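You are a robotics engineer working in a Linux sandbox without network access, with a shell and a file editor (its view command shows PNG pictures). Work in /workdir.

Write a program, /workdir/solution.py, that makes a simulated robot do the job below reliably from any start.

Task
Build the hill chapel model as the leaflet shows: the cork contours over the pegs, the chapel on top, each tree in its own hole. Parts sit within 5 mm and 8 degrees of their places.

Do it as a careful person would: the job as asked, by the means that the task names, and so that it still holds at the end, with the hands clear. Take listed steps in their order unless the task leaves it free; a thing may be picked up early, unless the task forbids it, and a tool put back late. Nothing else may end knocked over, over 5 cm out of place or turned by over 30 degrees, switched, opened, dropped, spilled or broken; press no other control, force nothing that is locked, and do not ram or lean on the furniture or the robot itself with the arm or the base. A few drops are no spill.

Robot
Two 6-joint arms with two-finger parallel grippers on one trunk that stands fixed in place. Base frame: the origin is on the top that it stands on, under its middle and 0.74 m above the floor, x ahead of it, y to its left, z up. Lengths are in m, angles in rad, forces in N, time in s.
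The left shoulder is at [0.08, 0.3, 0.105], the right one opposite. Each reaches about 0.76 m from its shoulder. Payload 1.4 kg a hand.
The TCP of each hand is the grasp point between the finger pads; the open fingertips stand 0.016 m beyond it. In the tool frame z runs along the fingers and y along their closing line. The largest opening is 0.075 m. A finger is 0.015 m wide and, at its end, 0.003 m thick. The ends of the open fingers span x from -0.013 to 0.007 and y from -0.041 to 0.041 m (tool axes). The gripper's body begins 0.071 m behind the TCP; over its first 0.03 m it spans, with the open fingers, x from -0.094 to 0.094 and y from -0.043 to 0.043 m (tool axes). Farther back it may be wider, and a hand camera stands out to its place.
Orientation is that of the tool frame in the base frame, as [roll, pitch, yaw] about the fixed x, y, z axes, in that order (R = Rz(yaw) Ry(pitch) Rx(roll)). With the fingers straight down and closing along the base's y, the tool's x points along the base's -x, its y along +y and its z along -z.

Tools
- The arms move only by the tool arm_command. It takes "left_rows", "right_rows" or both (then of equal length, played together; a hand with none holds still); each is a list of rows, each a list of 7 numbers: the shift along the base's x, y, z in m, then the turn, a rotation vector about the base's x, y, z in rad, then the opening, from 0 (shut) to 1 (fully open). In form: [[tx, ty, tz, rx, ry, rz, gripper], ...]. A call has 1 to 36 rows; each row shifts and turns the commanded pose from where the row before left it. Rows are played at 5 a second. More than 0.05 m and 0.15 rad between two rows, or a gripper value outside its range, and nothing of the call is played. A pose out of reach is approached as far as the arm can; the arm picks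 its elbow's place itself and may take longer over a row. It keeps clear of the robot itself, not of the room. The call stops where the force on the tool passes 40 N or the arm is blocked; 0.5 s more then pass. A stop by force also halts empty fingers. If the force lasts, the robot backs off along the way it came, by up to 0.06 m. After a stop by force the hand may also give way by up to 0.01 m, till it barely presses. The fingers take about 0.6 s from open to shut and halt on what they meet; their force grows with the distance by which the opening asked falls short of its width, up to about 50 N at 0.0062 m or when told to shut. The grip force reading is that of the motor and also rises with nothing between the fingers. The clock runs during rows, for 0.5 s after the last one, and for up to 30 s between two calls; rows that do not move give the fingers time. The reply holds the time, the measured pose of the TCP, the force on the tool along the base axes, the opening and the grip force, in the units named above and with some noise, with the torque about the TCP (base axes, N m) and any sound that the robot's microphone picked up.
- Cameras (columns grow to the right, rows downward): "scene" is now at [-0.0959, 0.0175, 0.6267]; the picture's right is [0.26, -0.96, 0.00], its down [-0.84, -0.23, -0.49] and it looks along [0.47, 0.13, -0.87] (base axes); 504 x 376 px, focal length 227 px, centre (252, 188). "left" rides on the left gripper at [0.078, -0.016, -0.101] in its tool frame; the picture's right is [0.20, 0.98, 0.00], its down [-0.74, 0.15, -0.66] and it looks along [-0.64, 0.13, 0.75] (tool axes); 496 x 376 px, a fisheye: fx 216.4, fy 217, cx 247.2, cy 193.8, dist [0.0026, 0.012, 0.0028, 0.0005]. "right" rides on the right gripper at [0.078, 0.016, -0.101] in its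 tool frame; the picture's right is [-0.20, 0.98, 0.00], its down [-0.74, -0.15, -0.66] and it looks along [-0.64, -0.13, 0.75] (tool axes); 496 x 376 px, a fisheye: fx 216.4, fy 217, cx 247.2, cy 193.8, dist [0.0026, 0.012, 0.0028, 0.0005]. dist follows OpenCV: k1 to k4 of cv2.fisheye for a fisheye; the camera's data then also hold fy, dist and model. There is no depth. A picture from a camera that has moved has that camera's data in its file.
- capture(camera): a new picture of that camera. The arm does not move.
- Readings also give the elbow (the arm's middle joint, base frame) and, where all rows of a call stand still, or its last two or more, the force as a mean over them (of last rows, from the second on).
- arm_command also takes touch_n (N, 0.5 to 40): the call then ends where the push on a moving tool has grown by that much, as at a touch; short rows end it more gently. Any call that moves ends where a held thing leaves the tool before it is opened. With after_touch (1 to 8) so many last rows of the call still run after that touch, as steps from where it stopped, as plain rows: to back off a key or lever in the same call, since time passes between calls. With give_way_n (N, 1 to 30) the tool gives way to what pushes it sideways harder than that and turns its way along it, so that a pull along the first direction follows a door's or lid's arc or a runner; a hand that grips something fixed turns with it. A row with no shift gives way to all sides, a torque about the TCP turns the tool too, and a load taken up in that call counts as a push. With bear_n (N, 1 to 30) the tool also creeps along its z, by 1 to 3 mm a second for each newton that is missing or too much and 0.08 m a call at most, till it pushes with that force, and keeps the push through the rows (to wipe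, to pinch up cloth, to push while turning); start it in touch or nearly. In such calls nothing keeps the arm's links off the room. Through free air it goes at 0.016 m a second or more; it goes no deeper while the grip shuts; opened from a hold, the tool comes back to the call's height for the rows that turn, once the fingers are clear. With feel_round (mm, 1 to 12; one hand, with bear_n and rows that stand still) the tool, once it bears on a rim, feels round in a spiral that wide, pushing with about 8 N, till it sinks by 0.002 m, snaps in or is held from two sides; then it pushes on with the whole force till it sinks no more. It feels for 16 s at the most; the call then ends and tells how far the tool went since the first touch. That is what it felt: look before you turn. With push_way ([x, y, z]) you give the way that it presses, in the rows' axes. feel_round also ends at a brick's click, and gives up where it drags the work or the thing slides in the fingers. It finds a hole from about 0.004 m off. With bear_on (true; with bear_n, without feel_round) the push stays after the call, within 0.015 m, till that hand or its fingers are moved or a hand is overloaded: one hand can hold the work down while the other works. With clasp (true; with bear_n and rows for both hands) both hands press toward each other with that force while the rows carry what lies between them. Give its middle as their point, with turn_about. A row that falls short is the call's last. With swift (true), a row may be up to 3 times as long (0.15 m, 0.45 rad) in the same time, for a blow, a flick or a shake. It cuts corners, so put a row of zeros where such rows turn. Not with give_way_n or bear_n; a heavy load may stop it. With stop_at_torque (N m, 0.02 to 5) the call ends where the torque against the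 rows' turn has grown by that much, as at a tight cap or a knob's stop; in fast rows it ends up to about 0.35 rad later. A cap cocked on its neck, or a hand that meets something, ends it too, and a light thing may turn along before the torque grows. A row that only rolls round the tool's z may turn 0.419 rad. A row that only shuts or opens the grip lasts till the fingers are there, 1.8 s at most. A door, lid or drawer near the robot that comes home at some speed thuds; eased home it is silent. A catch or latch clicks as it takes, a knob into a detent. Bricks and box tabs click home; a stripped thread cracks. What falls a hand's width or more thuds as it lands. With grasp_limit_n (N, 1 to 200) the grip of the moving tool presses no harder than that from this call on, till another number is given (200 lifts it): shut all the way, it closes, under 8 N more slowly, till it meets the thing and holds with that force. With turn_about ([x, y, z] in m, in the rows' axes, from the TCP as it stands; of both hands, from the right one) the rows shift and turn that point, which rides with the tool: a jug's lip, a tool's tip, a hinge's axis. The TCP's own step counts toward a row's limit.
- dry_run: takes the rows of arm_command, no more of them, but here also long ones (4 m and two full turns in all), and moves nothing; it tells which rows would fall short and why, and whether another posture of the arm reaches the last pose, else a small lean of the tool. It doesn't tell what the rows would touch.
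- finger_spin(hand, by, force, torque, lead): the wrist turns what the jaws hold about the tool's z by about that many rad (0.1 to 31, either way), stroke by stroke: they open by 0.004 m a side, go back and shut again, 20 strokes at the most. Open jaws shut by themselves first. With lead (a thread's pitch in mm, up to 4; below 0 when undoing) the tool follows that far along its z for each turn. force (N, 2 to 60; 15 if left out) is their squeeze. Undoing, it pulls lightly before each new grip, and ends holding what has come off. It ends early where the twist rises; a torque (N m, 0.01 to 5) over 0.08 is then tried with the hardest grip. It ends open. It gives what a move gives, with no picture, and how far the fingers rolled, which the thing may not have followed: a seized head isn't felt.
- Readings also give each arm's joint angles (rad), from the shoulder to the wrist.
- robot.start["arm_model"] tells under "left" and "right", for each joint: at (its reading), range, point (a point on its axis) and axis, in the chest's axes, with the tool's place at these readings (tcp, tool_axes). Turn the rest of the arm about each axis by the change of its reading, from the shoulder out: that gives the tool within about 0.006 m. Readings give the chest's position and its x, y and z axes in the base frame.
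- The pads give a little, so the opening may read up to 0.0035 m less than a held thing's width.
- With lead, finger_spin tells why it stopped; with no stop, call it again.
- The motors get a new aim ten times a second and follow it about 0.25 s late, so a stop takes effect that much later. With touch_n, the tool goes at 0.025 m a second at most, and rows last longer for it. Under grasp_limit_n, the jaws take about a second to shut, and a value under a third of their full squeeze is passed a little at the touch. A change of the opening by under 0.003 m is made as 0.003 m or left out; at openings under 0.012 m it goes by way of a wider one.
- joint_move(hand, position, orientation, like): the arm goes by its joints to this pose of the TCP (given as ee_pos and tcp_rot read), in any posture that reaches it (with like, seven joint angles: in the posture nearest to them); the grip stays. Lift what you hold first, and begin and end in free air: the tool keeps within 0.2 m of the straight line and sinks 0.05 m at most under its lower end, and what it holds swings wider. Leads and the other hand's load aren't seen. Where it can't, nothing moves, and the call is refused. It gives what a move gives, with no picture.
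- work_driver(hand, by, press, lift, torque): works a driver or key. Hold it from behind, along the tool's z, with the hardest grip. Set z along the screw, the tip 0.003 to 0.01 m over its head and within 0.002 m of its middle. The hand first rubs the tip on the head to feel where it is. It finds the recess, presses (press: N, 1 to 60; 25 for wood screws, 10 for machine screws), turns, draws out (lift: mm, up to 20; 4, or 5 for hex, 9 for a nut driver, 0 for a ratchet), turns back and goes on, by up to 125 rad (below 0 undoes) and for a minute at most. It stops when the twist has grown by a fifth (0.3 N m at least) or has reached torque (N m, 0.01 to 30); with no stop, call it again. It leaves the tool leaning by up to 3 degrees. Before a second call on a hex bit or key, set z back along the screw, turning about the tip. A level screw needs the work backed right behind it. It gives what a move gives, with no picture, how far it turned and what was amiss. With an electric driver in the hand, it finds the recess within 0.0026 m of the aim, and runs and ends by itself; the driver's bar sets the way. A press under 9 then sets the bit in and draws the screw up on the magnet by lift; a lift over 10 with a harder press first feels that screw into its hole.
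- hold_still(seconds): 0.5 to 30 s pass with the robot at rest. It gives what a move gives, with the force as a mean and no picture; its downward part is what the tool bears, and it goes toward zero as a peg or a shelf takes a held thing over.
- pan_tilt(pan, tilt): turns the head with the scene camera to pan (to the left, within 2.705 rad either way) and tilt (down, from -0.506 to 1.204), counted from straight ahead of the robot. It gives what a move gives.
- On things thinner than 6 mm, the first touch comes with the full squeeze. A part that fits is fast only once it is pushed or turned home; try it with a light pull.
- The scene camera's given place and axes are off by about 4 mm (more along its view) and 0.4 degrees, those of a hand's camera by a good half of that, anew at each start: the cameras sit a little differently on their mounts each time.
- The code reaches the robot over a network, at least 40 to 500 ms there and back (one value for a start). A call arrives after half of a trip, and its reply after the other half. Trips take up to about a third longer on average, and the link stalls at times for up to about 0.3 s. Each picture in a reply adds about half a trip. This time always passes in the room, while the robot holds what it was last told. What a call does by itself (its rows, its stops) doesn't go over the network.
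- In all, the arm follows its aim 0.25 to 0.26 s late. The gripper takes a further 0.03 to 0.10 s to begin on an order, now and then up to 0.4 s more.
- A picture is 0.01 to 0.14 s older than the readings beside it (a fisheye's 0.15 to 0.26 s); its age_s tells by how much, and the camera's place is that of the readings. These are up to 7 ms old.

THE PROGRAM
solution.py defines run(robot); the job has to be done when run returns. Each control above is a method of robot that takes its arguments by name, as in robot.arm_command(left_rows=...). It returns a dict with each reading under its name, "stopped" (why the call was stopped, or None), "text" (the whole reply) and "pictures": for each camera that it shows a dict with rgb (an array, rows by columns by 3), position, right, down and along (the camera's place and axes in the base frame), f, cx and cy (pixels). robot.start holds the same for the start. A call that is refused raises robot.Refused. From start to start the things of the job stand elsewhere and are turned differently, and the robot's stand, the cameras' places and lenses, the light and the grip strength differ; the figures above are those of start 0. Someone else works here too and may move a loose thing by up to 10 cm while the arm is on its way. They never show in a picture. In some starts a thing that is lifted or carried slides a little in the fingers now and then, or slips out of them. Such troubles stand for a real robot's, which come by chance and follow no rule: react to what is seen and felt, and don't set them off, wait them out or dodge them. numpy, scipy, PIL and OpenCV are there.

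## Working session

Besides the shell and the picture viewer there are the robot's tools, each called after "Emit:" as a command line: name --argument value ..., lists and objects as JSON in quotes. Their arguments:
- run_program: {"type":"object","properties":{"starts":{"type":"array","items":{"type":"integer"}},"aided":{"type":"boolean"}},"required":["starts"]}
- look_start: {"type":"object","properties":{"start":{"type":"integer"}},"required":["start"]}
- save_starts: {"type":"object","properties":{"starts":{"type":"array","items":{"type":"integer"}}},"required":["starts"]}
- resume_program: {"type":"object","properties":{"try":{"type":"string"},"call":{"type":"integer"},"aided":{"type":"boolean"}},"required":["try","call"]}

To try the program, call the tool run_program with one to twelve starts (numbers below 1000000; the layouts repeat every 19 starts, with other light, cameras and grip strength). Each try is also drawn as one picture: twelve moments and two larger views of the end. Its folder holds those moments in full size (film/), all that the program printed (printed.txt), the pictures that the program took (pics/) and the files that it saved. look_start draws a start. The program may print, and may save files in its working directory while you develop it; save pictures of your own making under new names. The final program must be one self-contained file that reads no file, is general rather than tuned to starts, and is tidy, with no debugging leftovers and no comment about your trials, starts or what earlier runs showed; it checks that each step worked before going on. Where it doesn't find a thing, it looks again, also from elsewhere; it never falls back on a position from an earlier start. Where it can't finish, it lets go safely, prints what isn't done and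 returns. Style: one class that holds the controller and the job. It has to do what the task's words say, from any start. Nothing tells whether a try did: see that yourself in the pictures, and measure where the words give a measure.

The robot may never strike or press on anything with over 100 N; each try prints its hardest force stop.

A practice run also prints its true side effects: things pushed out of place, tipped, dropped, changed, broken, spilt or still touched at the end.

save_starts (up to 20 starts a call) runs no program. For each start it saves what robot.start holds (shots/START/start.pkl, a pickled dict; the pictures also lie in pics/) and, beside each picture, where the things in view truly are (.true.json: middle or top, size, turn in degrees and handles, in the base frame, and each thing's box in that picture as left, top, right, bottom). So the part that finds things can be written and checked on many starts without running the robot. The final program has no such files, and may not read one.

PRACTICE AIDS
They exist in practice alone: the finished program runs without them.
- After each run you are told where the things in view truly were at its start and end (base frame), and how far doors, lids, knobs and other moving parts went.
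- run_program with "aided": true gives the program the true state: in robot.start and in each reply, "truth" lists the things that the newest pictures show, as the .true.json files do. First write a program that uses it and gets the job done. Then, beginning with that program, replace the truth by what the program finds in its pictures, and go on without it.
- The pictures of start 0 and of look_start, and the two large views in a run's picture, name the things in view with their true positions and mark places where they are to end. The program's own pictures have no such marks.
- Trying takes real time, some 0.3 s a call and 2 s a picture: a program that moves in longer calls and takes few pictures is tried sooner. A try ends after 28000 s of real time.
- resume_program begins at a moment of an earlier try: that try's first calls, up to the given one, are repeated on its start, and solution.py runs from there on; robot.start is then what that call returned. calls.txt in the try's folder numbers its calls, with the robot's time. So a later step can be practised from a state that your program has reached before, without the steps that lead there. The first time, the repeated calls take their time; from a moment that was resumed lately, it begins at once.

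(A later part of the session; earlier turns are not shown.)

```bash
cd /workdir/src; cat a_geom.py b_see.py
```

```text
"""Build the hill chapel model: contours over the pegs, the chapel on top, trees in their holes.

The edges of modelled shapes are matched in every picture, and one Kalman filter turns them into the
poses of all things and the errors of the arms and cameras. Each part is then planned, picked, lined
up by sight, pushed home and checked. Lengths are in m, angles in rad; poses are 4 x 4 matrices.
"""
from itertools import combinations, permutations, product, takewhile
from types import SimpleNamespace as Record

import cv2
import numpy as np
from scipy.spatial import ConvexHull
from scipy.spatial.transform import Rotation

# ---------------------------------------------------------------------------------- rigid motions

X, Y, Z = np.eye(3)
norm = np.linalg.norm


def unit(vectors):
    return vectors / norm(vectors, axis=-1, keepdims=True)


def cheapest(costs, count):
    """The flat indices of the lowest finite costs, count at most."""
    return np.argsort(costs, None)[:min(np.isfinite(costs).sum(), count)]


def pose(rotation=np.eye(3), position=(0, 0, 0)):
    T = np.zeros(np.broadcast_shapes(np.shape(rotation)[:-2], np.shape(position)[:-1]) + (4, 4))
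    T[..., :3, :3], T[..., :3, 3], T[..., 3, 3] = rotation, position, 1
    return T


def shift(x=0.0, y=0.0, z=0.0):
    return pose(position=np.stack(np.broadcast_arrays(x, y, z), -1))


def skew(v):
    return np.cross(np.eye(3), v)


def spin(axis, angle):
    """Turn(s) about a unit axis through the origin."""
    angle, K = np.asarray(angle, float)[..., None, None], skew(axis)
    return pose(np.eye(3) + np.sin(angle) * K + (1 - np.cos(angle)) * (K @ K))


def inverse(T):
    back = np.swapaxes(T[..., :3, :3], -1, -2)
    return pose(back, -(back @ T[..., :3, 3:])[..., 0])


def apply(T, points):
    return points @ np.swapaxes(T[..., :3, :3], -1, -2) + T[..., None, :3, 3]


def nudged(T, step):
    """T shifted by step[:3] and turned about its own origin by the rotation vector step[3:6]."""
    return pose(cv2.Rodrigues(np.asarray(step[3:6], float))[0] @ T[:3, :3], T[:3, 3] + step[:3])


def between(A, B):
    """The step with which nudged takes A to B."""
    return np.r_[B[:3, 3] - A[:3, 3], Rotation.from_matrix(B[:3, :3] @ A[:3, :3].T).as_rotvec()]


def lever(axes, point):
    """Turns a step along the given axes about a point into a twist about the base's origin."""
    return np.block([[axes, skew(point) @ axes], [np.zeros((3, 3)), axes]])


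# ------------------------------------------------------------------------------------------- arms

SIDES = {"left": 1, "right": -1}
JOINTS = [((0, 0, 0), Z), ((0.02, 0, 0.105), Y), ((0, 0, 0.264), Y), ((0.245, 0, 0.06), Y),
          ((0.074, 0, 0), Z), ((0, 0, 0), X)]
FLANGE = spin(Y, np.pi / 2) @ shift(0.044, 0, 0.1663)
LOWEST = np.array([-1.9, -0.35, 0.45, -1.52, -1.52, -2.04])
HIGHEST = np.array([1.9, 2.04, 3.04, 1.52, 1.52, 2.04])
MASSES = [(1, (0, 0, 0.132), 1.47), (2, (0.12, 0, 0.03), 0.98), (3, (0, 0, 0), 0.47),
          (4, (0, 0, 0), 0.4), (6, (-0.04, 0, -0.09), 0.7)]
FINGERS_DOWN = pose(np.diag([-1.0, 1.0, -1.0]))
FULL_OPENING, EASY_ELBOW = 0.075, 0.65


def links(q):
    """Poses of the six links and of the tool in the frame of the arm's foot."""
    T, frames = np.eye(4), []
    for (offset, axis), angle in zip(JOINTS, np.moveaxis(q - [0, 0, np.pi / 2, 0, 0, 0], -1, 0)):
        T = T @ shift(*offset) @ spin(axis, angle)
        frames.append(T)
    return np.stack(frames + [T @ FLANGE], -3)


def joint_angles(T):
    """Joint angles for tool poses in the foot's frame; too far a pose gives too straight an elbow."""
    wrist = T @ inverse(FLANGE)
    x, y, z = np.moveaxis(wrist[..., :3, 3], -1, 0)
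    yaw = np.arctan2(y, x)
    M = spin(Z, -yaw) @ wrist
    pitch = np.arctan2(-M[..., 2, 0], M[..., 0, 0])
    out, up = np.hypot(x, y) - 0.02 - 0.074 * np.cos(pitch), z - 0.105 + 0.074 * np.sin(pitch)
    upper, fore, kink = 0.264, np.hypot(0.245, 0.06), np.arctan2(0.06, 0.245)
    bend = np.arccos(np.clip((out ** 2 + up ** 2 - upper ** 2 - fore ** 2) / (2 * upper * fore), -1, 1))
    shoulder = np.arctan2(out, up) - np.arctan2(fore * np.sin(bend), upper + fore * np.cos(bend))
    elbow = bend + kink
    return np.stack([yaw, shoulder, elbow, pitch - shoulder - elbow + np.pi / 2,
                     np.arcsin(np.clip(M[..., 1, 0], -1, 1)), np.arctan2(-M[..., 1, 2], M[..., 1, 1])], -1)


def leeway(q):
    """How far the joint nearest to its limit is from it."""
    return np.minimum(q - LOWEST, HIGHEST - q).min(-1)


def bent(q, least=LOWEST[2]):
    """Joint angles within their limits. With too straight an elbow, the hand keeps its direction and stays short."""
    return np.clip(q + np.maximum(least - q[..., 2:3], 0) * (0, -0.49, 1, -0.51, 0, 0), LOWEST, HIGHEST)


def joint_twists(frames):
    axes = np.array([T[:3, :3] @ axis for T, (_, axis) in zip(frames, JOINTS)])
    return np.hstack([np.cross(frames[:6, :3, 3], axes), axes]).T


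def gravity_torques(q):
    frames = links(q)
    twists, torques = joint_twists(frames), np.zeros(6)
    for link, centre, mass in MASSES:
        rise = twists[2] + np.cross(twists[3:].T, apply(frames[link], np.array([centre])))[:, 2]
        torques[:link + 1] += 9.81 * mass * rise[:link + 1]
    return torques


def friction_lags(q):
    """How far each joint stays behind its aim; it grows with the load."""
    return np.array([4, 2, 4, 7, 6, 5.5]) / 1000 + 0.0013 * abs(gravity_torques(q))


# ----------------------------------------------------------------------------------------- shapes

# Colours of upward faces beside the table's: ln(red / green), ln(blue / green), ln(green).
COLOURS = {"table": (0, 0, 0), "felt": (-0.01, -0.36, 0), "wood": (0.37, -0.62, 0.15),
           "cork": (0.39, -0.55, 0.25), "white": (0.14, -0.19, 0.65), "stone": (0.13, -0.17, 0.5),
           "slate": (0.1, -0.1, -0.15), "copper": (-0.28, -0.23, 0.2), "spruce": (-0.18, -0.42, -0.35),
           "birch": (0.33, -1.05, 0.25), "bark": (0.3, -0.4, -0.4), "dark": (0.1, -0.12, -0.45),
           "grey": (0.1, -0.12, -0.1), "paper": (0.14, -0.17, 0.85), "floor": (0.14, -0.18, -0.1),
           "glass": (0.15, -0.2, -1)}


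def oblong(width, depth, z, x=0.0, y=0.0):
    return np.array([(-1, -1, 0), (1, -1, 0), (1, 1, 0), (-1, 1, 0)]) * (width / 2, depth / 2, 0) + (x, y, z)


def circle(radius, z, x=0.0, y=0.0, corners=16):
    angles = np.linspace(0, 2 * np.pi, corners, endpoint=False)
    return np.c_[x + radius * np.cos(angles), y + radius * np.sin(angles), np.full(corners, z)]


def along(starts, ends, counts):
    """So many evenly spread points on each segment, and the segment of each."""
    segment = np.repeat(np.arange(len(starts)), counts)
    share = (np.arange(len(segment)) - np.repeat(np.cumsum(counts) - counts, counts) + 0.5) / counts[segment]
    return starts[segment] + (ends - starts)[segment] * share[:, None], segment


def loft(rings, colour="dark", holes=(), smooth=False):
    """A convex piece that is spanned by rings of corners, less its holes."""
    rings = np.array(rings, float)
    corners = rings.reshape(-1, 3)
    planes = ConvexHull(corners).equations
    planes = planes[np.unique(planes.round(5), axis=0, return_index=True)[1]]
    starts, ends = [corners], [np.roll(rings, -1, 1).reshape(-1, 3)]
    if rings.shape[1] == 4:
        starts.append(rings[:-1].reshape(-1, 3))
        ends.append(rings[1:].reshape(-1, 3))
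    middle = (corners.min(0) + corners.max(0)) / 2
    return Record(rings=rings, planes=planes, walls=planes[abs(planes[:, 2]) < 0.9], colour=colour,
                  holes=holes, smooth=smooth, starts=np.vstack(starts), ends=np.vstack(ends),
                  middle=middle, radius=norm(corners - middle, axis=1).max())


def box(xs, ys, zs, colour="dark"):
    return loft([oblong(np.ptp(xs), np.ptp(ys), z, np.mean(xs), np.mean(ys)) for z in zs], colour)


def moved(piece, T):
    return loft(apply(T, piece.rings), piece.colour, [moved(hole, T) for hole in piece.holes], piece.smooth)


def peg(width, depth, bottom, top, x=0.0, taper=0.0028):
    return loft([oblong(width, depth, bottom, x), oblong(width, depth, top - taper, x),
                 oblong(width - 0.0032, depth - 0.0032, top, x)], "wood")


def bore(x, y, bottom, top):
    return loft([circle(0.0028, z, x, y, 10) for z in (bottom, top)])


def shape(*pieces, slack=0.00025):
    """A rigid set of pieces. slack: how far its true edges may lie from these; None: don't match them."""
    corners = np.vstack([piece.rings.reshape(-1, 3) for piece in pieces])
    middle = (corners.min(0) + corners.max(0)) / 2
    radius = norm(corners - middle, axis=1).max()
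    edged = [part for piece in pieces for part in (piece, *piece.holes)]
    starts, ends = np.vstack([p.starts for p in edged]), np.vstack([p.ends for p in edged])
    counts = norm(ends - starts, axis=1) // np.clip(radius / 12, 0.004, 0.012)
    dots = np.vstack([corners, along(starts, ends, counts.astype(int))[0]])
    return Record(pieces=pieces, corners=corners, dots=dots, middle=middle, radius=radius, slack=slack)


LAYER, BOARD_TOP, PEG_TOP = 0.01, 0.03, 0.092
SQUARE_PEG, WIDE_PEG, WINDOW = -0.0225, 0.0255, (0.027, 0.032)
TREE_HOLES = {"largest": [("spruce", 0.139, -0.0248), ("birch", 0.0486, -0.0857)],
              "large": [("spruce", 0.1124, 0.0126), ("spruce", 0.0881, -0.0502), ("birch", -0.0183, -0.0614)]}
RACK_ROW = {"spruce 1": -0.094, "birch 1": -0.047, "spruce 2": 0.0, "spruce 3": 0.047, "birch 2": 0.094}
# Each outline is an ellipse (middle, size) whose radius is scaled by a Fourier series (in 1/1000).
OUTLINES = {
    "largest": ((0.04, -0.02), (0.221, 0.148), (1011.6, -21.4, 26.5, -4.2, 1.5, 26, 37.2, -8.8, 0.9, 20.8, -10.1, 0, 1.8)),
    "large": ((0.033, -0.013), (0.193, 0.124), (1023.1, -36, 16.9, -2.1, 2.2, 19.3, 29.8, -22.7, -1.2, 18.3, -8.4, -1.2, 1.3)),
    "medium": ((0.023, -0.007), (0.165, 0.1), (1033.5, -17.7, 0.9, -2.2, 0.7, 14.7, 22.9, -35.4, -0.9, 14.3, -6.2, -0.4, 0.4)),
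    "small": ((0.016, -0.003), (0.14, 0.078), (1053, -6.6, 0.6, -0.6, 0.1, 10.2, 15.5, -47, 0.1, 10.2, -4.5, 0.3, 0.3)),
    "smallest": ((0.013, 0.0), (0.12, 0.054), (1053.4, -25.4, 0.7, 1.3, 0.3, 2.8, 7.8, -56.4, -0.4, 8.7, -2.8, -0.2, 0.4))}
WINDOWED = list(OUTLINES)[:-1]


def contour_shape(name):
    middle, size, series = OUTLINES[name]
    angles = np.linspace(0, 2 * np.pi, 48, endpoint=False)
    waves = [np.ones(48)] + [wave(k * angles) for k in range(1, 7) for wave in (np.cos, np.sin)]
    outline = middle + np.c_[np.cos(angles), np.sin(angles)] * size * (np.dot(series, waves) / 2000)[:, None]
    cuts = [(0.0108, 0.0108, SQUARE_PEG), (0.0168, 0.0108, WIDE_PEG)] + [(*WINDOW, 0)] * (name in WINDOWED)
    holes = [loft([oblong(width, depth, z, x) for z in (0, LAYER)]) for width, depth, x in cuts]
    holes += [bore(x, y, 0, LAYER) for _, x, y in TREE_HOLES.get(name, [])]
    return shape(loft([np.c_[outline, np.full(48, z)] for z in (0, LAYER)], "cork", holes))


def tree_shape(kind, *tiers):
    """Each tier of the crown is given by the heights and radii of its rings, in mm."""
    trunk = [circle(radius, z, corners=8) for z, radius in ((0, 0.0013), (0.0015, 0.0025), (0.025, 0.0027))]
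    return shape(*[loft([circle(radius / 990, z / 1000) for z, radius in tier], kind, smooth=True) for tier in tiers],
                 loft(trunk, "bark", smooth=True))


def finger_shape(side):
    """Sections in mm: z, x of the back, x of the front, thickness."""
    sections = [(16, -4, 6, 2.9), (8, -11.8, 6.7, 3.9), (-2, -19.9, 6.6, 5.7), (-12, -26.3, 6.7, 7.4),
                (-24, -37, 6.8, 12.2), (-36, -52, 6.7, 17.4), (-47, -94, 7, 22), (-60, -94, 7, 26)]
    rings = np.array([[(back, 0, z), (front, 0, z), (front, side * thick, z), (back, side * thick * 0.8, z)]
                      for z, back, front, thick in sections]) / 1000
    return shape(loft(rings[:4]), loft(rings[3:6]), loft(rings[5:]), slack=0.0008)


def hand_shape(side):
    sides = (-0.016 * side - 0.017, -0.016 * side + 0.017)
    camera = [[(x, y, z) for x, z in ((0.091, -0.091), (0.105, -0.108), (0.08, -0.131), (0.066, -0.113))] for y in sides]
    return shape(box((-0.094, 0.008), (-0.044, 0.044), (-0.1, -0.06)), box((-0.08, -0.008), (-0.036, 0.036), (-0.2, -0.1)),
                 loft(camera), box((-0.01, 0.08), sides, (-0.145, -0.118)), slack=None)


SHAPES = {name: contour_shape(name) for name in OUTLINES}
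SHAPES.update(
    baseboard=shape(loft([oblong(0.25, 0.176, z, 0.0378, -0.0182) for z in (0, BOARD_TOP)], "felt"),
                    peg(0.01, 0.01, BOARD_TOP, PEG_TOP, SQUARE_PEG), peg(0.016, 0.01, BOARD_TOP, PEG_TOP, WIDE_PEG)),
    nave=shape(loft([oblong(0.064, 0.032, z) for z in (0, 0.026)], "stone"),
               loft([oblong(0.065, 0.034, 0.026), oblong(0.065, 0.0001, 0.044)], "slate"),
               *[loft([oblong(0.006, 0.0326, z, x) for z in (0.008, 0.021)], "glass") for x in (-0.022, -0.0073, 0.0073, 0.022)]),
    tower=shape(loft([oblong(0.0282, 0.0282, z) for z in (0, 0.058)], "white"), peg(0.01, 0.01, 0.058, 0.066, taper=0.0015),
                *[loft([oblong(*size, z) for z in (0.04, 0.052)], "glass") for size in ((0.006, 0.0286), (0.0286, 0.006))]),
    spire=shape(loft([oblong(0.0282, 0.0282, 0), oblong(0.0282, 0.0282, 0.0109), oblong(0.0017, 0.0017, 0.05)], "copper")),
    spruce=tree_shape("spruce", [(24.1, 9.9), (33.1, 9.9), (41.1, 6.9)], [(41.1, 8), (51.2, 4.2)], [(51.2, 5.3), (64, 0.8)]),
    birch=tree_shape("birch", [(24.2, 5.9), (29.2, 11), (40.2, 11), (47.2, 8), (50, 3.5)]),
    rack=shape(loft([oblong(0.2208, 0.026, z) for z in (0, 0.02)], "grey", [bore(x, 0, 0.004, 0.02) for x in RACK_ROW.values()])),
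    leaflet=shape(loft([oblong(0.424, 0.19, 0, 0, -0.003), oblong(0.424, 0.002, 0.265, 0, 0.052)], "paper"), slack=0.004))
FINGERS = {side: finger_shape(side) for side in (1, -1)}
HANDS = {side: hand_shape(side) for side in (1, -1)}
LINK_SHAPES = [shape(box((-0.042, 0.058), (-0.045, 0.045), (0, 0.14)), slack=None),
               shape(box((-0.035, 0.035), (-0.04, 0.04), (0, 0.2)), box((-0.042, 0.042), (-0.052, 0.052), (0.17, 0.31)), slack=None),
               shape(box((0, 0.28), (-0.036, 0.036), (0.02, 0.095)), slack=None),
               shape(box((0, 0.105), (-0.036, 0.036), (-0.04, 0.07)), slack=None)]
STAND = shape(loft([circle(0.05, 0), circle(0.05, 0.02)]), loft([oblong(0.068, 0.068, 0), oblong(0.06, 0.06, 0.5, -0.11)]),
              *[box((0.02, 0.1), (y - 0.105, y + 0.105), (0, 0.004)) for y in (-0.3, 0.3)], slack=None)


def distance(body, points):
    """A lower bound of how far points in a shape's frame lie outside it."""
    nearest = np.full(points.shape[:-1], np.inf)
    for piece in body.pieces:
        outside = (points @ piece.planes[:, :3].T + piece.planes[:, 3]).max(-1)
        for hole in piece.holes:
            outside = np.maximum(outside, -(points @ hole.walls[:, :3].T + hole.walls[:, 3]).max(-1))
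        nearest = np.minimum(nearest, outside)
    return nearest


def gap(a, poses_a, b, poses_b, enough):
    """The gap between two shapes for each pair of their poses, up to enough."""
< truncated lines 300-437 >
...is) - pixels for axis in (X, Y, Z)], -1) * 1e6
    across = (motion @ (ends - starts)[segment, :, None])[:, ::-1, 0] * (-1, 1)
    across /= norm(across, axis=1, keepdims=True) + 1e-12
    beside = pixels + np.array([-2, -0.6, 0.6, 2])[:, None, None] * across
    colours = predict(pic, solids, rays(pic, beside.reshape(-1, 2)))[1].reshape(4, -1, 3) @ CONTRAST.T
    before, step, after = np.diff(colours, axis=0)
    strength, owner = norm(step, axis=1), np.array(owners, int)[segment]
    clean = (strength > 7) & (norm(before, axis=1) + norm(after, axis=1) < 0.6 * strength)
    slope = (across[:, None] @ motion)[:, 0]
    slack = np.array([solid.shape.slack for solid in targets])[owner]
    edges = dict(pixel=pixels, across=across, step=step, strength=strength, owner=owner, shading=SHADING * colours[..., 0].max(0),
                 twist=np.c_[slope, np.cross(points, slope)], noise=np.hypot(0.35, slack * pic.focal[0] / ranges))
    return Record(**{key: values[clean] for key, values in edges.items()})


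def seen_edges(pic, edges, reach):
    """How many pixels across from each expected edge point a like edge lies, and how clear it is."""
    if not len(reach):
        return np.zeros(0), np.zeros(0)
    offsets, row = np.arange(-reach.max() - 1.5, reach.max() + 1.6, 0.5), np.arange(len(reach))
    lines = edges.pixel[:, None] + offsets[:, None] * edges.across[:, None]
    sideways = edges.across[:, None, ::-1] * (1, -1)
    light = np.maximum(sum(lookup(pic.light, lines + k * sideways) for k in (-1, 0, 1)) / 3, 1e-4)
    profile = 255 * light ** (1 / GAMMA) @ CONTRAST.T
    steps, offsets = profile[:, 4:] - profile[:, :-4], offsets[2:-2]
    step, strength, shading = edges.step[:, None], edges.strength[:, None], edges.shading[:, None, None]
    shaded = step + np.clip(steps - step, -shading, shading) * X
    likeness = np.maximum((steps * step).sum(2) / strength, (steps * shaded).sum(2) / np.maximum(norm(shaded, axis=2), 0.5 * strength))
    quality = np.maximum(likeness, 0) ** 2 / (norm(steps, axis=2) + 1e-6)
    away = offsets[1:-1] / reach[:, None]
    peaks = (likeness[:, 1:-1] >= likeness[:, :-2]) & (likeness[:, 1:-1] > likeness[:, 2:]) & (abs(away) <= 1)
    votes = peaks * np.minimum(quality[:, 1:-1], 0.8 * strength) * np.exp(-0.5 * away ** 2)
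    best = votes.argmax(1) + 1
    quality = quality[row, best] * (votes.max(1) > 0)
    # Blur is symmetric in linear light, so the edge's place is refined there.
    steps = light[:, 4:] - light[:, :-4]
    rise = (steps @ (steps[row, best] / light[row, best + 2])[:, :, None])[..., 0]
    for _ in range(2):
        uphill = 1 * (rise[row, best + 1] > rise[row, best]) - (rise[row, best - 1] > rise[row, best])
        best = np.clip(best + uphill, 1, len(offsets) - 2)
    a, b, c = rise[row, best - 1], rise[row, best], rise[row, best + 1]
    found = offsets[best] + np.clip(0.25 * (a - c) / np.minimum(a - 2 * b + c, -1e-9), -0.5, 0.5)
    return found, np.minimum(quality / 12, 1) * (quality > np.maximum(2.5, 0.15 * edges.strength))


def robust_step(rows, errors, clarity, noise, reach, prior, start):
    """A Kalman step that ignores outliers; rows and errors were taken at the offset start.

    Gives the pull (prior @ pull is the new offset), the information and the errors that remain."""
    errors, step = errors + rows @ start, start
    for share in np.geomspace(0.5, 0.12, 6):
        outlier = (errors - rows @ step) / np.maximum(1.5 * noise, share * reach)
        weights = clarity / ((1 + outlier ** 2) * np.maximum(noise, reach / 6)) ** 2
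        information = rows.T @ (rows * weights[:, None])
        pull = np.linalg.solve(np.eye(len(prior)) + information @ prior, rows.T @ (weights * errors))
        step = prior @ pull
    return pull, information, errors - rows @ step


def agreement(edges, errors, clarity, count):
    """For each of count owners, how many of its edge points were found and how many were expected."""
    weight = np.minimum(edges.strength / 20, 1)
    found = (clarity > 0) & (abs(errors) < np.minimum(2 * edges.noise, 3))
    return np.bincount(edges.owner, weight * found, count), np.bincount(edges.owner, weight, count)


def fit_alone(body, T, sigmas, pics):
    """Fit one shape to pictures with known cameras: its pose and its edge points found and expected."""
    start, prior = T, np.diag(np.square(sigmas))
    for span in (2.0, 1.2, 0.7, 0.35, 0):
        parts = []
        for pic in pics:
            edges = expected_edges(pic, [Record(shape=body, T=T)], pic.blockers)
            rows = edges.twist @ lever(np.eye(3), T[:3, 3])
            reach = np.clip(span * norm(rows * sigmas, axis=1), 2, 24)
            edges.noise += 0.2
            parts.append((rows, *seen_edges(pic, edges, reach), edges.noise, reach, edges.strength, edges.owner))
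        rows, errors, clarity, noise, reach, strength, owner = map(np.concatenate, zip(*parts))
        pull, _, errors = robust_step(rows, errors, clarity, noise, reach, prior, between(start, T))
        T = nudged(start, prior @ pull)
    found, expected = agreement(Record(strength=strength, noise=noise, owner=owner), errors, clarity, 1)
    return T, found[0], expected[0]


# ---------------------------------------------------------------------------------- finding things

CELL = 0.004
GRID = np.stack(np.meshgrid(np.arange(0, 1.0, CELL), np.arange(-0.7, 0.9, CELL), indexing="ij"), -1)


def tones_of(rgb):
    red, green, blue = np.moveaxis(np.log(rgb + 2), -1, 0)
    return np.stack([red - green, blue - green, green], -1)


def lines_of(tones):
    return norm([cv2.Sobel(np.float32(tones), -1, *order) for order in ((0, 1), (1, 0))], axis=(0, 3))


def prepare_search(pic, known):
    """Note, at half size, the depths and colours that the known solids give, how the picture's colours
    differ from the table's, and the lines in it that nothing known explains."""
    pixels = np.stack(np.meshgrid(*map(np.arange, pic.rgb.shape[1::-1])), -1)[::2, ::2]
    directions, tones = rays(pic, pixels), tones_of(cv2.GaussianBlur(pic.rgb, (0, 0), 0.7))
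    depth, colours = predict(pic, known, directions.reshape(-1, 3))
    depth, colours = depth.reshape(pixels.shape[:2]), colours.reshape(directions.shape)
    near = np.isinf(depth) & in_frame(pic, pixels) & (norm(ground(pic.T[:3, 3], directions) - (0.35, 0.1, 0), axis=-1) < 0.5)
    bare = tones[::2, ::2][near if near.sum() > 200 else in_frame(pic, pixels)]
    blueness = bare[:, 1] - bare[:, 0]
    pic.tones = tones[::2, ::2] - np.median(bare[blueness >= np.percentile(blueness, 60)], 0)
    pic.backdrop = tones_of(colours) - tones_of(PAINT["table"])
    pic.depth = cv2.erode(np.float32(np.minimum(depth, 9)), np.ones((3, 3)))
    pic.lines = np.minimum(lines_of(pic.tones), 1) * (cv2.dilate(lines_of(pic.backdrop), np.ones((3, 3))) < 0.3)


def sampled(pics, images, points):
    """The mean of the pictures' half-size images at a 2D array of points; nearer views count more."""
    total, weights = 0, 1e-6
    for pic, image in zip(pics, images):
        pixels, ranges = project(pic, points), norm(points - pic.T[:3, 3], axis=-1)
        weight = (in_frame(pic, pixels) & (ranges < lookup(pic.depth, pixels / 2, cv2.INTER_NEAREST) + 0.003)) / ranges ** 2
        total, weights = total + weight.T * lookup(image, pixels / 2, cv2.INTER_LINEAR).T, weights + weight.T
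    return np.float32(total / weights).swapaxes(-1, -2)


def colour_maps(pics, colour, points):
    """How far the pictures show a colour at points, and how far what lies behind them."""
    def odds(tones, mean):
        return np.exp(-0.5 * (((tones - mean) / (abs(mean) * (0.2, 0.2, 0) + (0.045, 0.045, 0.4))) ** 2).sum(-1))

    pairs = [np.dstack([odds(pic.tones, np.subtract(COLOURS[colour], (0, 0, 0.15))), odds(pic.tones, pic.backdrop)]) for pic in pics]
    return sampled(pics, [pair / (pair.sum(2, keepdims=True) + 0.03) for pair in pairs], points)


def level(grid, z):
    return np.dstack([grid, np.broadcast_to(z, grid.shape[:2])])


def hull_of(cells):
    """The mask of the grid's cells inside the hull of a list of cells."""
    return cv2.fillConvexPoly(np.zeros(GRID.shape[:2], np.uint8), cv2.convexHull(np.int32(cells[:, ::-1])), 1) > 0


def grown(mask, margin):
    """A mask of the grid's cells widened by a margin, or narrowed by one below zero."""
    kernel = np.ones((2 * round(abs(margin) / CELL) + 1,) * 2)
    return (cv2.dilate if margin > 0 else cv2.erode)(np.uint8(mask), kernel) > 0


def table_cells(pics):
    """The cells of the grid that lie on the table, and those of them that are seen to be bare."""
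    bare = grown(colour_maps(pics, "floor", level(GRID, 0))[1] > 0.6, -0.008)
    _, patches, sizes, _ = cv2.connectedComponentsWithStats(np.uint8(bare))
    bare &= sizes[patches, cv2.CC_STAT_AREA] > 0.03 * bare.sum()
    return grown(hull_of(np.argwhere(bare)) if bare.any() else ~bare, 0.008), grown(bare, 0.008)


def cells_at(points):
    """The index of the grid's cells under points."""
    cells = np.clip(np.round((points[..., :2] - GRID[0, 0]) / CELL).astype(int), 0, np.array(GRID.shape[:2]) - 1)
    return cells[..., 0], cells[..., 1]


def by_colour(body):
    """A shape's pieces in groups of one colour, without the small ones."""
    return {colour: Record(pieces=[piece for piece in body.pieces if piece.colour == colour])
            for colour in sorted({piece.colour for piece in body.pieces} - {"wood", "bark", "glass"})}


def upright_poses(body, turns, pics, allowed, count):
    """The upright poses on allowed cells of the table whose level sections match the colours best."""
    crop = tuple(slice(max(cells.min() - int(body.radius / CELL), 0), cells.max() + int(body.radius / CELL))
                 for cells in np.nonzero(allowed))
    grid, allowed = GRID[crop], allowed[crop]
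    height, size = body.corners[:, 2].max(), int((norm(body.corners[:, :2], axis=1).max() + 0.016) / CELL)
    cells = np.stack(np.meshgrid(*[np.arange(-size, size + 1) * CELL] * 2, indexing="ij"), -1)
    shares = (0.9,) if height < 0.015 else (0.02, 0.08) if height > 0.2 else (0.15, 0.28, 0.45, 0.6)
    sections = []
    for z in height * np.array(shares):
        for colour, part in by_colour(body).items():
            outside = distance(part, level(cells, z))
            inside, ring = outside < 0.0005, (outside > 0.002) & (outside < 0.012)
            if inside.sum() > 6:
                kernel = (inside / inside.sum() - ring / ring.sum()).astype(np.float32)
                sections.append((np.subtract(*colour_maps(pics, colour, level(grid, z))), kernel))
    peaks = []
    for yaw in turns:
        warp = cv2.getRotationMatrix2D((size, size), np.degrees(yaw), 1)
        score = sum(cv2.filter2D(colours, -1, cv2.warpAffine(kernel, warp, kernel.shape), borderType=cv2.BORDER_CONSTANT)
                    for colours, kernel in sections) / len(sections)
        for cell in np.argwhere(allowed & (score > 0.2) & (score == cv2.dilate(score, np.ones((9, 9))))):
            peaks.append((score[tuple(cell)], *grid[tuple(cell)], yaw))
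    chosen = []
    for _, x, y, yaw in sorted(peaks, reverse=True):
        rivals = [other for u, v, other in chosen if np.hypot(x - u, y - v) < 0.6 * body.radius]
        if len(chosen) < count and len(rivals) < 3 and all(np.cos(yaw - other) < 0.93 for other in rivals):
            chosen.append((x, y, yaw))
    return [shift(x, y) @ spin(Z, yaw) for x, y, yaw in chosen]


def relief_of(solids):
    """The height of the solids over each cell of the grid."""
    eye = np.array([0.4, 0.1, 20])
    directions = unit(level(GRID, 0.03) - eye).reshape(-1, 3)
    return np.maximum(eye[2] + directions[:, 2] * cast(solids, eye, directions)[0], 0).reshape(GRID.shape[:2])


def dropped(poses, middle, points, relief):
    """The poses lowered onto a relief and tilted so that the middle comes to lie as low as points allow."""
    slopes = np.array(list(product(np.float32(np.linspace(-0.8, 0.8, 17)), repeat=2)))
    points, middles = apply(poses, points), apply(poses, middle[None])
    lifts, levers = np.float32(relief[cells_at(points)] - points[..., 2]), np.float32(points - middles)[..., :2]
    lifts = np.array([(lifts - levers @ slope).max(1) for slope in slopes])
    best = (lifts + 0.002 * norm(slopes, axis=1)[:, None]).argmin(0)
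    tilts = Rotation.from_rotvec(np.c_[np.arctan(slopes[best, ::-1]) * (1, -1), 0 * best]).as_matrix()
    return pose(tilts, middles[:, 0] + lifts[best, np.arange(len(best)), None] * Z) @ pose(position=-middles[:, 0]) @ poses


def insides(body):
    """Up to a hundred points that fill a shape."""
    cloud = np.random.default_rng(0).uniform(body.corners.min(0), body.corners.max(0), (500, 3))
    return cloud[distance(body, cloud) < 0][:100]


def novelty(body, poses, pics):
    """For each pose, how much better the shape explains the colours where it is than what is known without it."""
    cloud = insides(body)
    return sum(np.subtract(*colour_maps(pics, colour, apply(poses, cloud[distance(part, cloud) < 0]))).sum(1)
               for colour, part in by_colour(body).items()) / len(cloud)


def fallen_poses(body, rests, pics, relief, allowed, count):
    """The poses, resting on a relief over allowed cells, that match the colours and, for cork, the lines best."""
    def lines(points):
        return sampled(pics, [pic.lines for pic in pics], points) * ("cork" in by_colour(body))

    random, cloud, surface = np.random.default_rng(0), insides(body), level(GRID, relief + 0.008)
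    stain = sum(np.subtract(*colour_maps(pics, colour, surface)).clip(0) for colour in by_colour(body))
    stain += lines(surface) * (relief > BOARD_TOP + LAYER / 2)
    stain = cv2.GaussianBlur(stain, (0, 0), 0.3 * body.radius / CELL) * allowed
    peaks = cheapest(np.where((stain > 0.3 * stain.max()) & (stain == cv2.dilate(stain, np.ones((15, 15)))), -stain, np.inf), 3)
    if not len(peaks):
        return []
    places = GRID.reshape(-1, 2)[random.choice(peaks, 6000)] + random.normal(0, 0.3 * body.radius, (6000, 2))
    turns, rests = random.uniform(0, 2 * np.pi, 6000), rests[random.integers(len(rests), size=6000)]
    for spread in (0.2, 0.12, 0.06):
        poses = dropped(shift(*places.T) @ spin(Z, turns) @ rests, body.middle, np.vstack([body.dots[::2], cloud]), relief)
        scores = novelty(body, poses, pics) + 2 * (lines(apply(poses, body.dots[::2])).mean(1) - lines(apply(poses, cloud)).mean(1))
        marks, chosen = apply(poses, cloud[:8]), []
        for _ in range(count):
            chosen.append(scores.argmax())
            scores[norm(marks - marks[chosen[-1]], axis=2).mean(1) < 0.2 * body.radius] = -np.inf
        parents = np.repeat(chosen, 100)
        jitter = random.normal(0, spread, (len(parents), 3)) * (0.5 * body.radius, 0.5 * body.radius, 1)
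        places, turns, rests = places[parents] + jitter[:, :2], turns[parents] + jitter[:, 2], rests[parents]
    return list(poses[chosen])
```

```bash
cd /workdir/src; sed -n 295,307p a_geom.py; sed -n 1,135p b_see.py
```

```text
    return nearest


def gap(a, poses_a, b, poses_b, enough):
    """The gap between two shapes for each pair of their poses, up to enough."""
    relative = inverse(poses_b) @ poses_a
    gaps = np.full(len(relative), enough)
    near = np.flatnonzero(distance(b, apply(relative, a.middle[None])[:, 0]) < a.radius + enough)
    for one, other, T in ((a, b, relative[near]), (b, a, inverse(relative[near]))) if len(near) else ():
        dots = apply(T, one.dots)
        close = ((dots > other.corners.min(0) - enough) & (dots < other.corners.max(0) + enough)).all(-1)
        np.minimum.at(gaps, near[np.nonzero(close)[0]], distance(other, dots[close]))
    return gaps


# --------------------------------------------------------------------------------------- pictures

GAMMA, SHADING = 1.8, 0.35
CONTRAST = np.array([[0.2, 0.2, 0.2], [0.7, -0.7, 0], [0.4, 0.4, -0.8]])
PAINT = {name: 100 * np.exp(green + np.array([red - 0.11, 0, blue + 0.08])) for name, (red, blue, green) in COLOURS.items()}


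def given_pose(data):
    axes = np.array([data["right"], data["down"], data["along"]]).T
    return pose(Rotation.from_matrix(axes).as_matrix(), data["position"])


def picture(data, table=None):
    """A picture with its lens. T is the camera's pose, blockers are the solids in front of it, and
    table marks the cells of the grid that lie on the table."""
    rgb = np.asarray(data["rgb"], np.float32)
    return Record(rgb=rgb, light=cv2.GaussianBlur((rgb / 255) ** GAMMA, (0, 0), 0.5), T=given_pose(data),
                  focal=np.array([data["f"], data.get("fy", data["f"])]), centre=np.array([data["cx"], data["cy"]]),
                  fisheye=np.array(data["dist"]) if data.get("model") == "fisheye" else None,
                  blockers=[], table=table)


def bulge(pic, angle):
    return np.polyval(np.r_[pic.fisheye[::-1], 1], angle ** 2)


def project(pic, points):
    P = (points - pic.T[:3, 3]) @ pic.T[:3, :3]
    if pic.fisheye is None:
        return P[..., :2] / np.maximum(P[..., 2:], 1e-3) * pic.focal + pic.centre
    radius = np.hypot(P[..., 0], P[..., 1]) + 1e-12
    angle = np.arctan2(radius, P[..., 2])
    return P[..., :2] * (angle * bulge(pic, angle) / radius)[..., None] * pic.focal + pic.centre


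def rays(pic, pixels):
    flat = (pixels - pic.centre) / pic.focal
    radius = norm(flat, axis=-1, keepdims=True) + 1e-12
    angle = np.arctan(radius) if pic.fisheye is None else radius
    for _ in range(0 if pic.fisheye is None else 5):
        angle = radius / bulge(pic, angle)
    return np.concatenate([flat * np.sin(angle) / radius, np.cos(angle)], -1) @ pic.T[:3, :3].T


def ground(eye, directions):
    """Where rays meet the table's plane."""
    return eye + directions * (eye[2] / np.maximum(-directions[..., 2:], 1e-3))


def in_frame(pic, pixels):
    inside = ((pixels > 3) & (pixels < np.array(pic.rgb.shape[1::-1]) - 4)).all(-1)
    return inside if pic.fisheye is None else inside & (norm(pixels - pic.centre, axis=-1) < 236)


def lookup(image, pixels, how=cv2.INTER_CUBIC):
    return cv2.remap(image, pixels.astype(np.float32), None, how, borderMode=cv2.BORDER_REPLICATE)


def crossing(piece, origin, directions):
    """Where rays enter and leave a convex piece, and through which planes."""
    slopes = directions @ piece.planes[:, :3].T
    slopes[abs(slopes) < 1e-9] = 1e-9
    hits = -(piece.planes[:, :3] @ origin + piece.planes[:, 3]) / slopes
    enter, leave = np.where(slopes < 0, hits, -np.inf), np.where(slopes > 0, hits, np.inf)
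    return enter.max(1), leave.min(1), enter.argmax(1), leave.argmin(1)


def cast(solids, eye, directions):
    """Depth and colour of the first solid that each ray meets (infinite and the table's for none)."""
    depth, colour = np.full(len(directions), np.inf), np.tile(PAINT["table"], (len(directions), 1))
    for solid in solids:
        axes = solid.T[:3, :3]
        origin, local = (eye - solid.T[:3, 3]) @ axes, directions @ axes
        for piece in solid.shape.pieces:
            toward = piece.middle - origin
            ahead = local @ toward
            near = np.flatnonzero((toward @ toward - ahead ** 2 < piece.radius ** 2) & (ahead > -piece.radius))
            if not len(near):
                continue
            enter, leave, face, _ = crossing(piece, origin, local[near])
            shade = 0.62 + 0.38 * np.maximum(piece.planes[face, :3] @ axes[2], 0)
            for hole in piece.holes:
                hit = np.flatnonzero(enter < leave)
                into, out_of = crossing(hole, origin, local[near[hit]])[:2]
                through = (into <= enter[hit] + 1e-5) & (enter[hit] < out_of)
                enter[hit[through]], shade[hit[through]] = out_of[through], 0.4
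            first = (enter < leave) & (enter > 0.012) & (enter < depth[near])
            depth[near[first]] = enter[first]
            colour[near[first]] = PAINT[piece.colour] * shade[first, None]
    return depth, colour


def predict(pic, solids, directions):
    """Like cast, for a picture's rays, with the floor beyond the table's edge."""
    depth, colours = cast(solids, pic.T[:3, 3], directions)
    if pic.table is not None:
        colours[np.isinf(depth) & ~pic.table[cells_at(ground(pic.T[:3, 3], directions))]] = PAINT["floor"]
    return depth, colours


def outline_segments(piece, eye):
    """The edges of a piece; of a round one, its silhouette as seen from eye."""
    if not piece.smooth:
        return piece.starts, piece.ends
    corners, ahead = piece.rings.reshape(-1, 3), piece.middle - eye
    flat = (corners - eye) / ((corners - eye) @ ahead)[:, None] @ np.linalg.svd(ahead[None])[2][1:].T
    rim = corners[cv2.convexHull(flat.astype(np.float32), returnPoints=False).ravel()]
    return rim, np.roll(rim, -1, 0)


def expected_edges(pic, targets, blockers):
    """Points on the edges that the targets should show, with the change of colour across each."""
    eye, solids, starts, ends, owners = pic.T[:3, 3], targets + blockers, [], [], []
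    for number, solid in enumerate(targets):
        local_eye = apply(inverse(solid.T), eye[None])[0]
        for part in [part for piece in solid.shape.pieces for part in (piece, *piece.holes)]:
            a, b = outline_segments(part, local_eye)
            starts.append(apply(solid.T, a))
            ends.append(apply(solid.T, b))
            owners += [number] * len(a)
    starts, ends = np.vstack(starts), np.vstack(ends)
    lengths = norm(project(pic, starts) - project(pic, ends), axis=1)
    points, segment = along(starts, ends, np.clip(lengths // 3 + (lengths > 1), 0, 60).astype(int))
    pixels, ranges = project(pic, points), norm(points - eye, axis=1)
    keep = np.flatnonzero(in_frame(pic, pixels))
    keep = keep[cast(solids, eye, (points - eye)[keep] / ranges[keep, None])[0] > ranges[keep] - 0.0012]
    points, segment, pixels, ranges = points[keep], segment[keep], pixels[keep], ranges[keep]
    motion = np.stack([project(pic, points + 1e-6 * axis) - pixels for axis in (X, Y, Z)], -1) * 1e6
    across = (motion @ (ends - starts)[segment, :, None])[:, ::-1, 0] * (-1, 1)
    across /= norm(across, axis=1, keepdims=True) + 1e-12
    beside = pixels + np.array([-2, -0.6, 0.6, 2])[:, None, None] * across
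    colours = predict(pic, solids, rays(pic, beside.reshape(-1, 2)))[1].reshape(4, -1, 3) @ CONTRAST.T
    before, step, after = np.diff(colours, axis=0)
```

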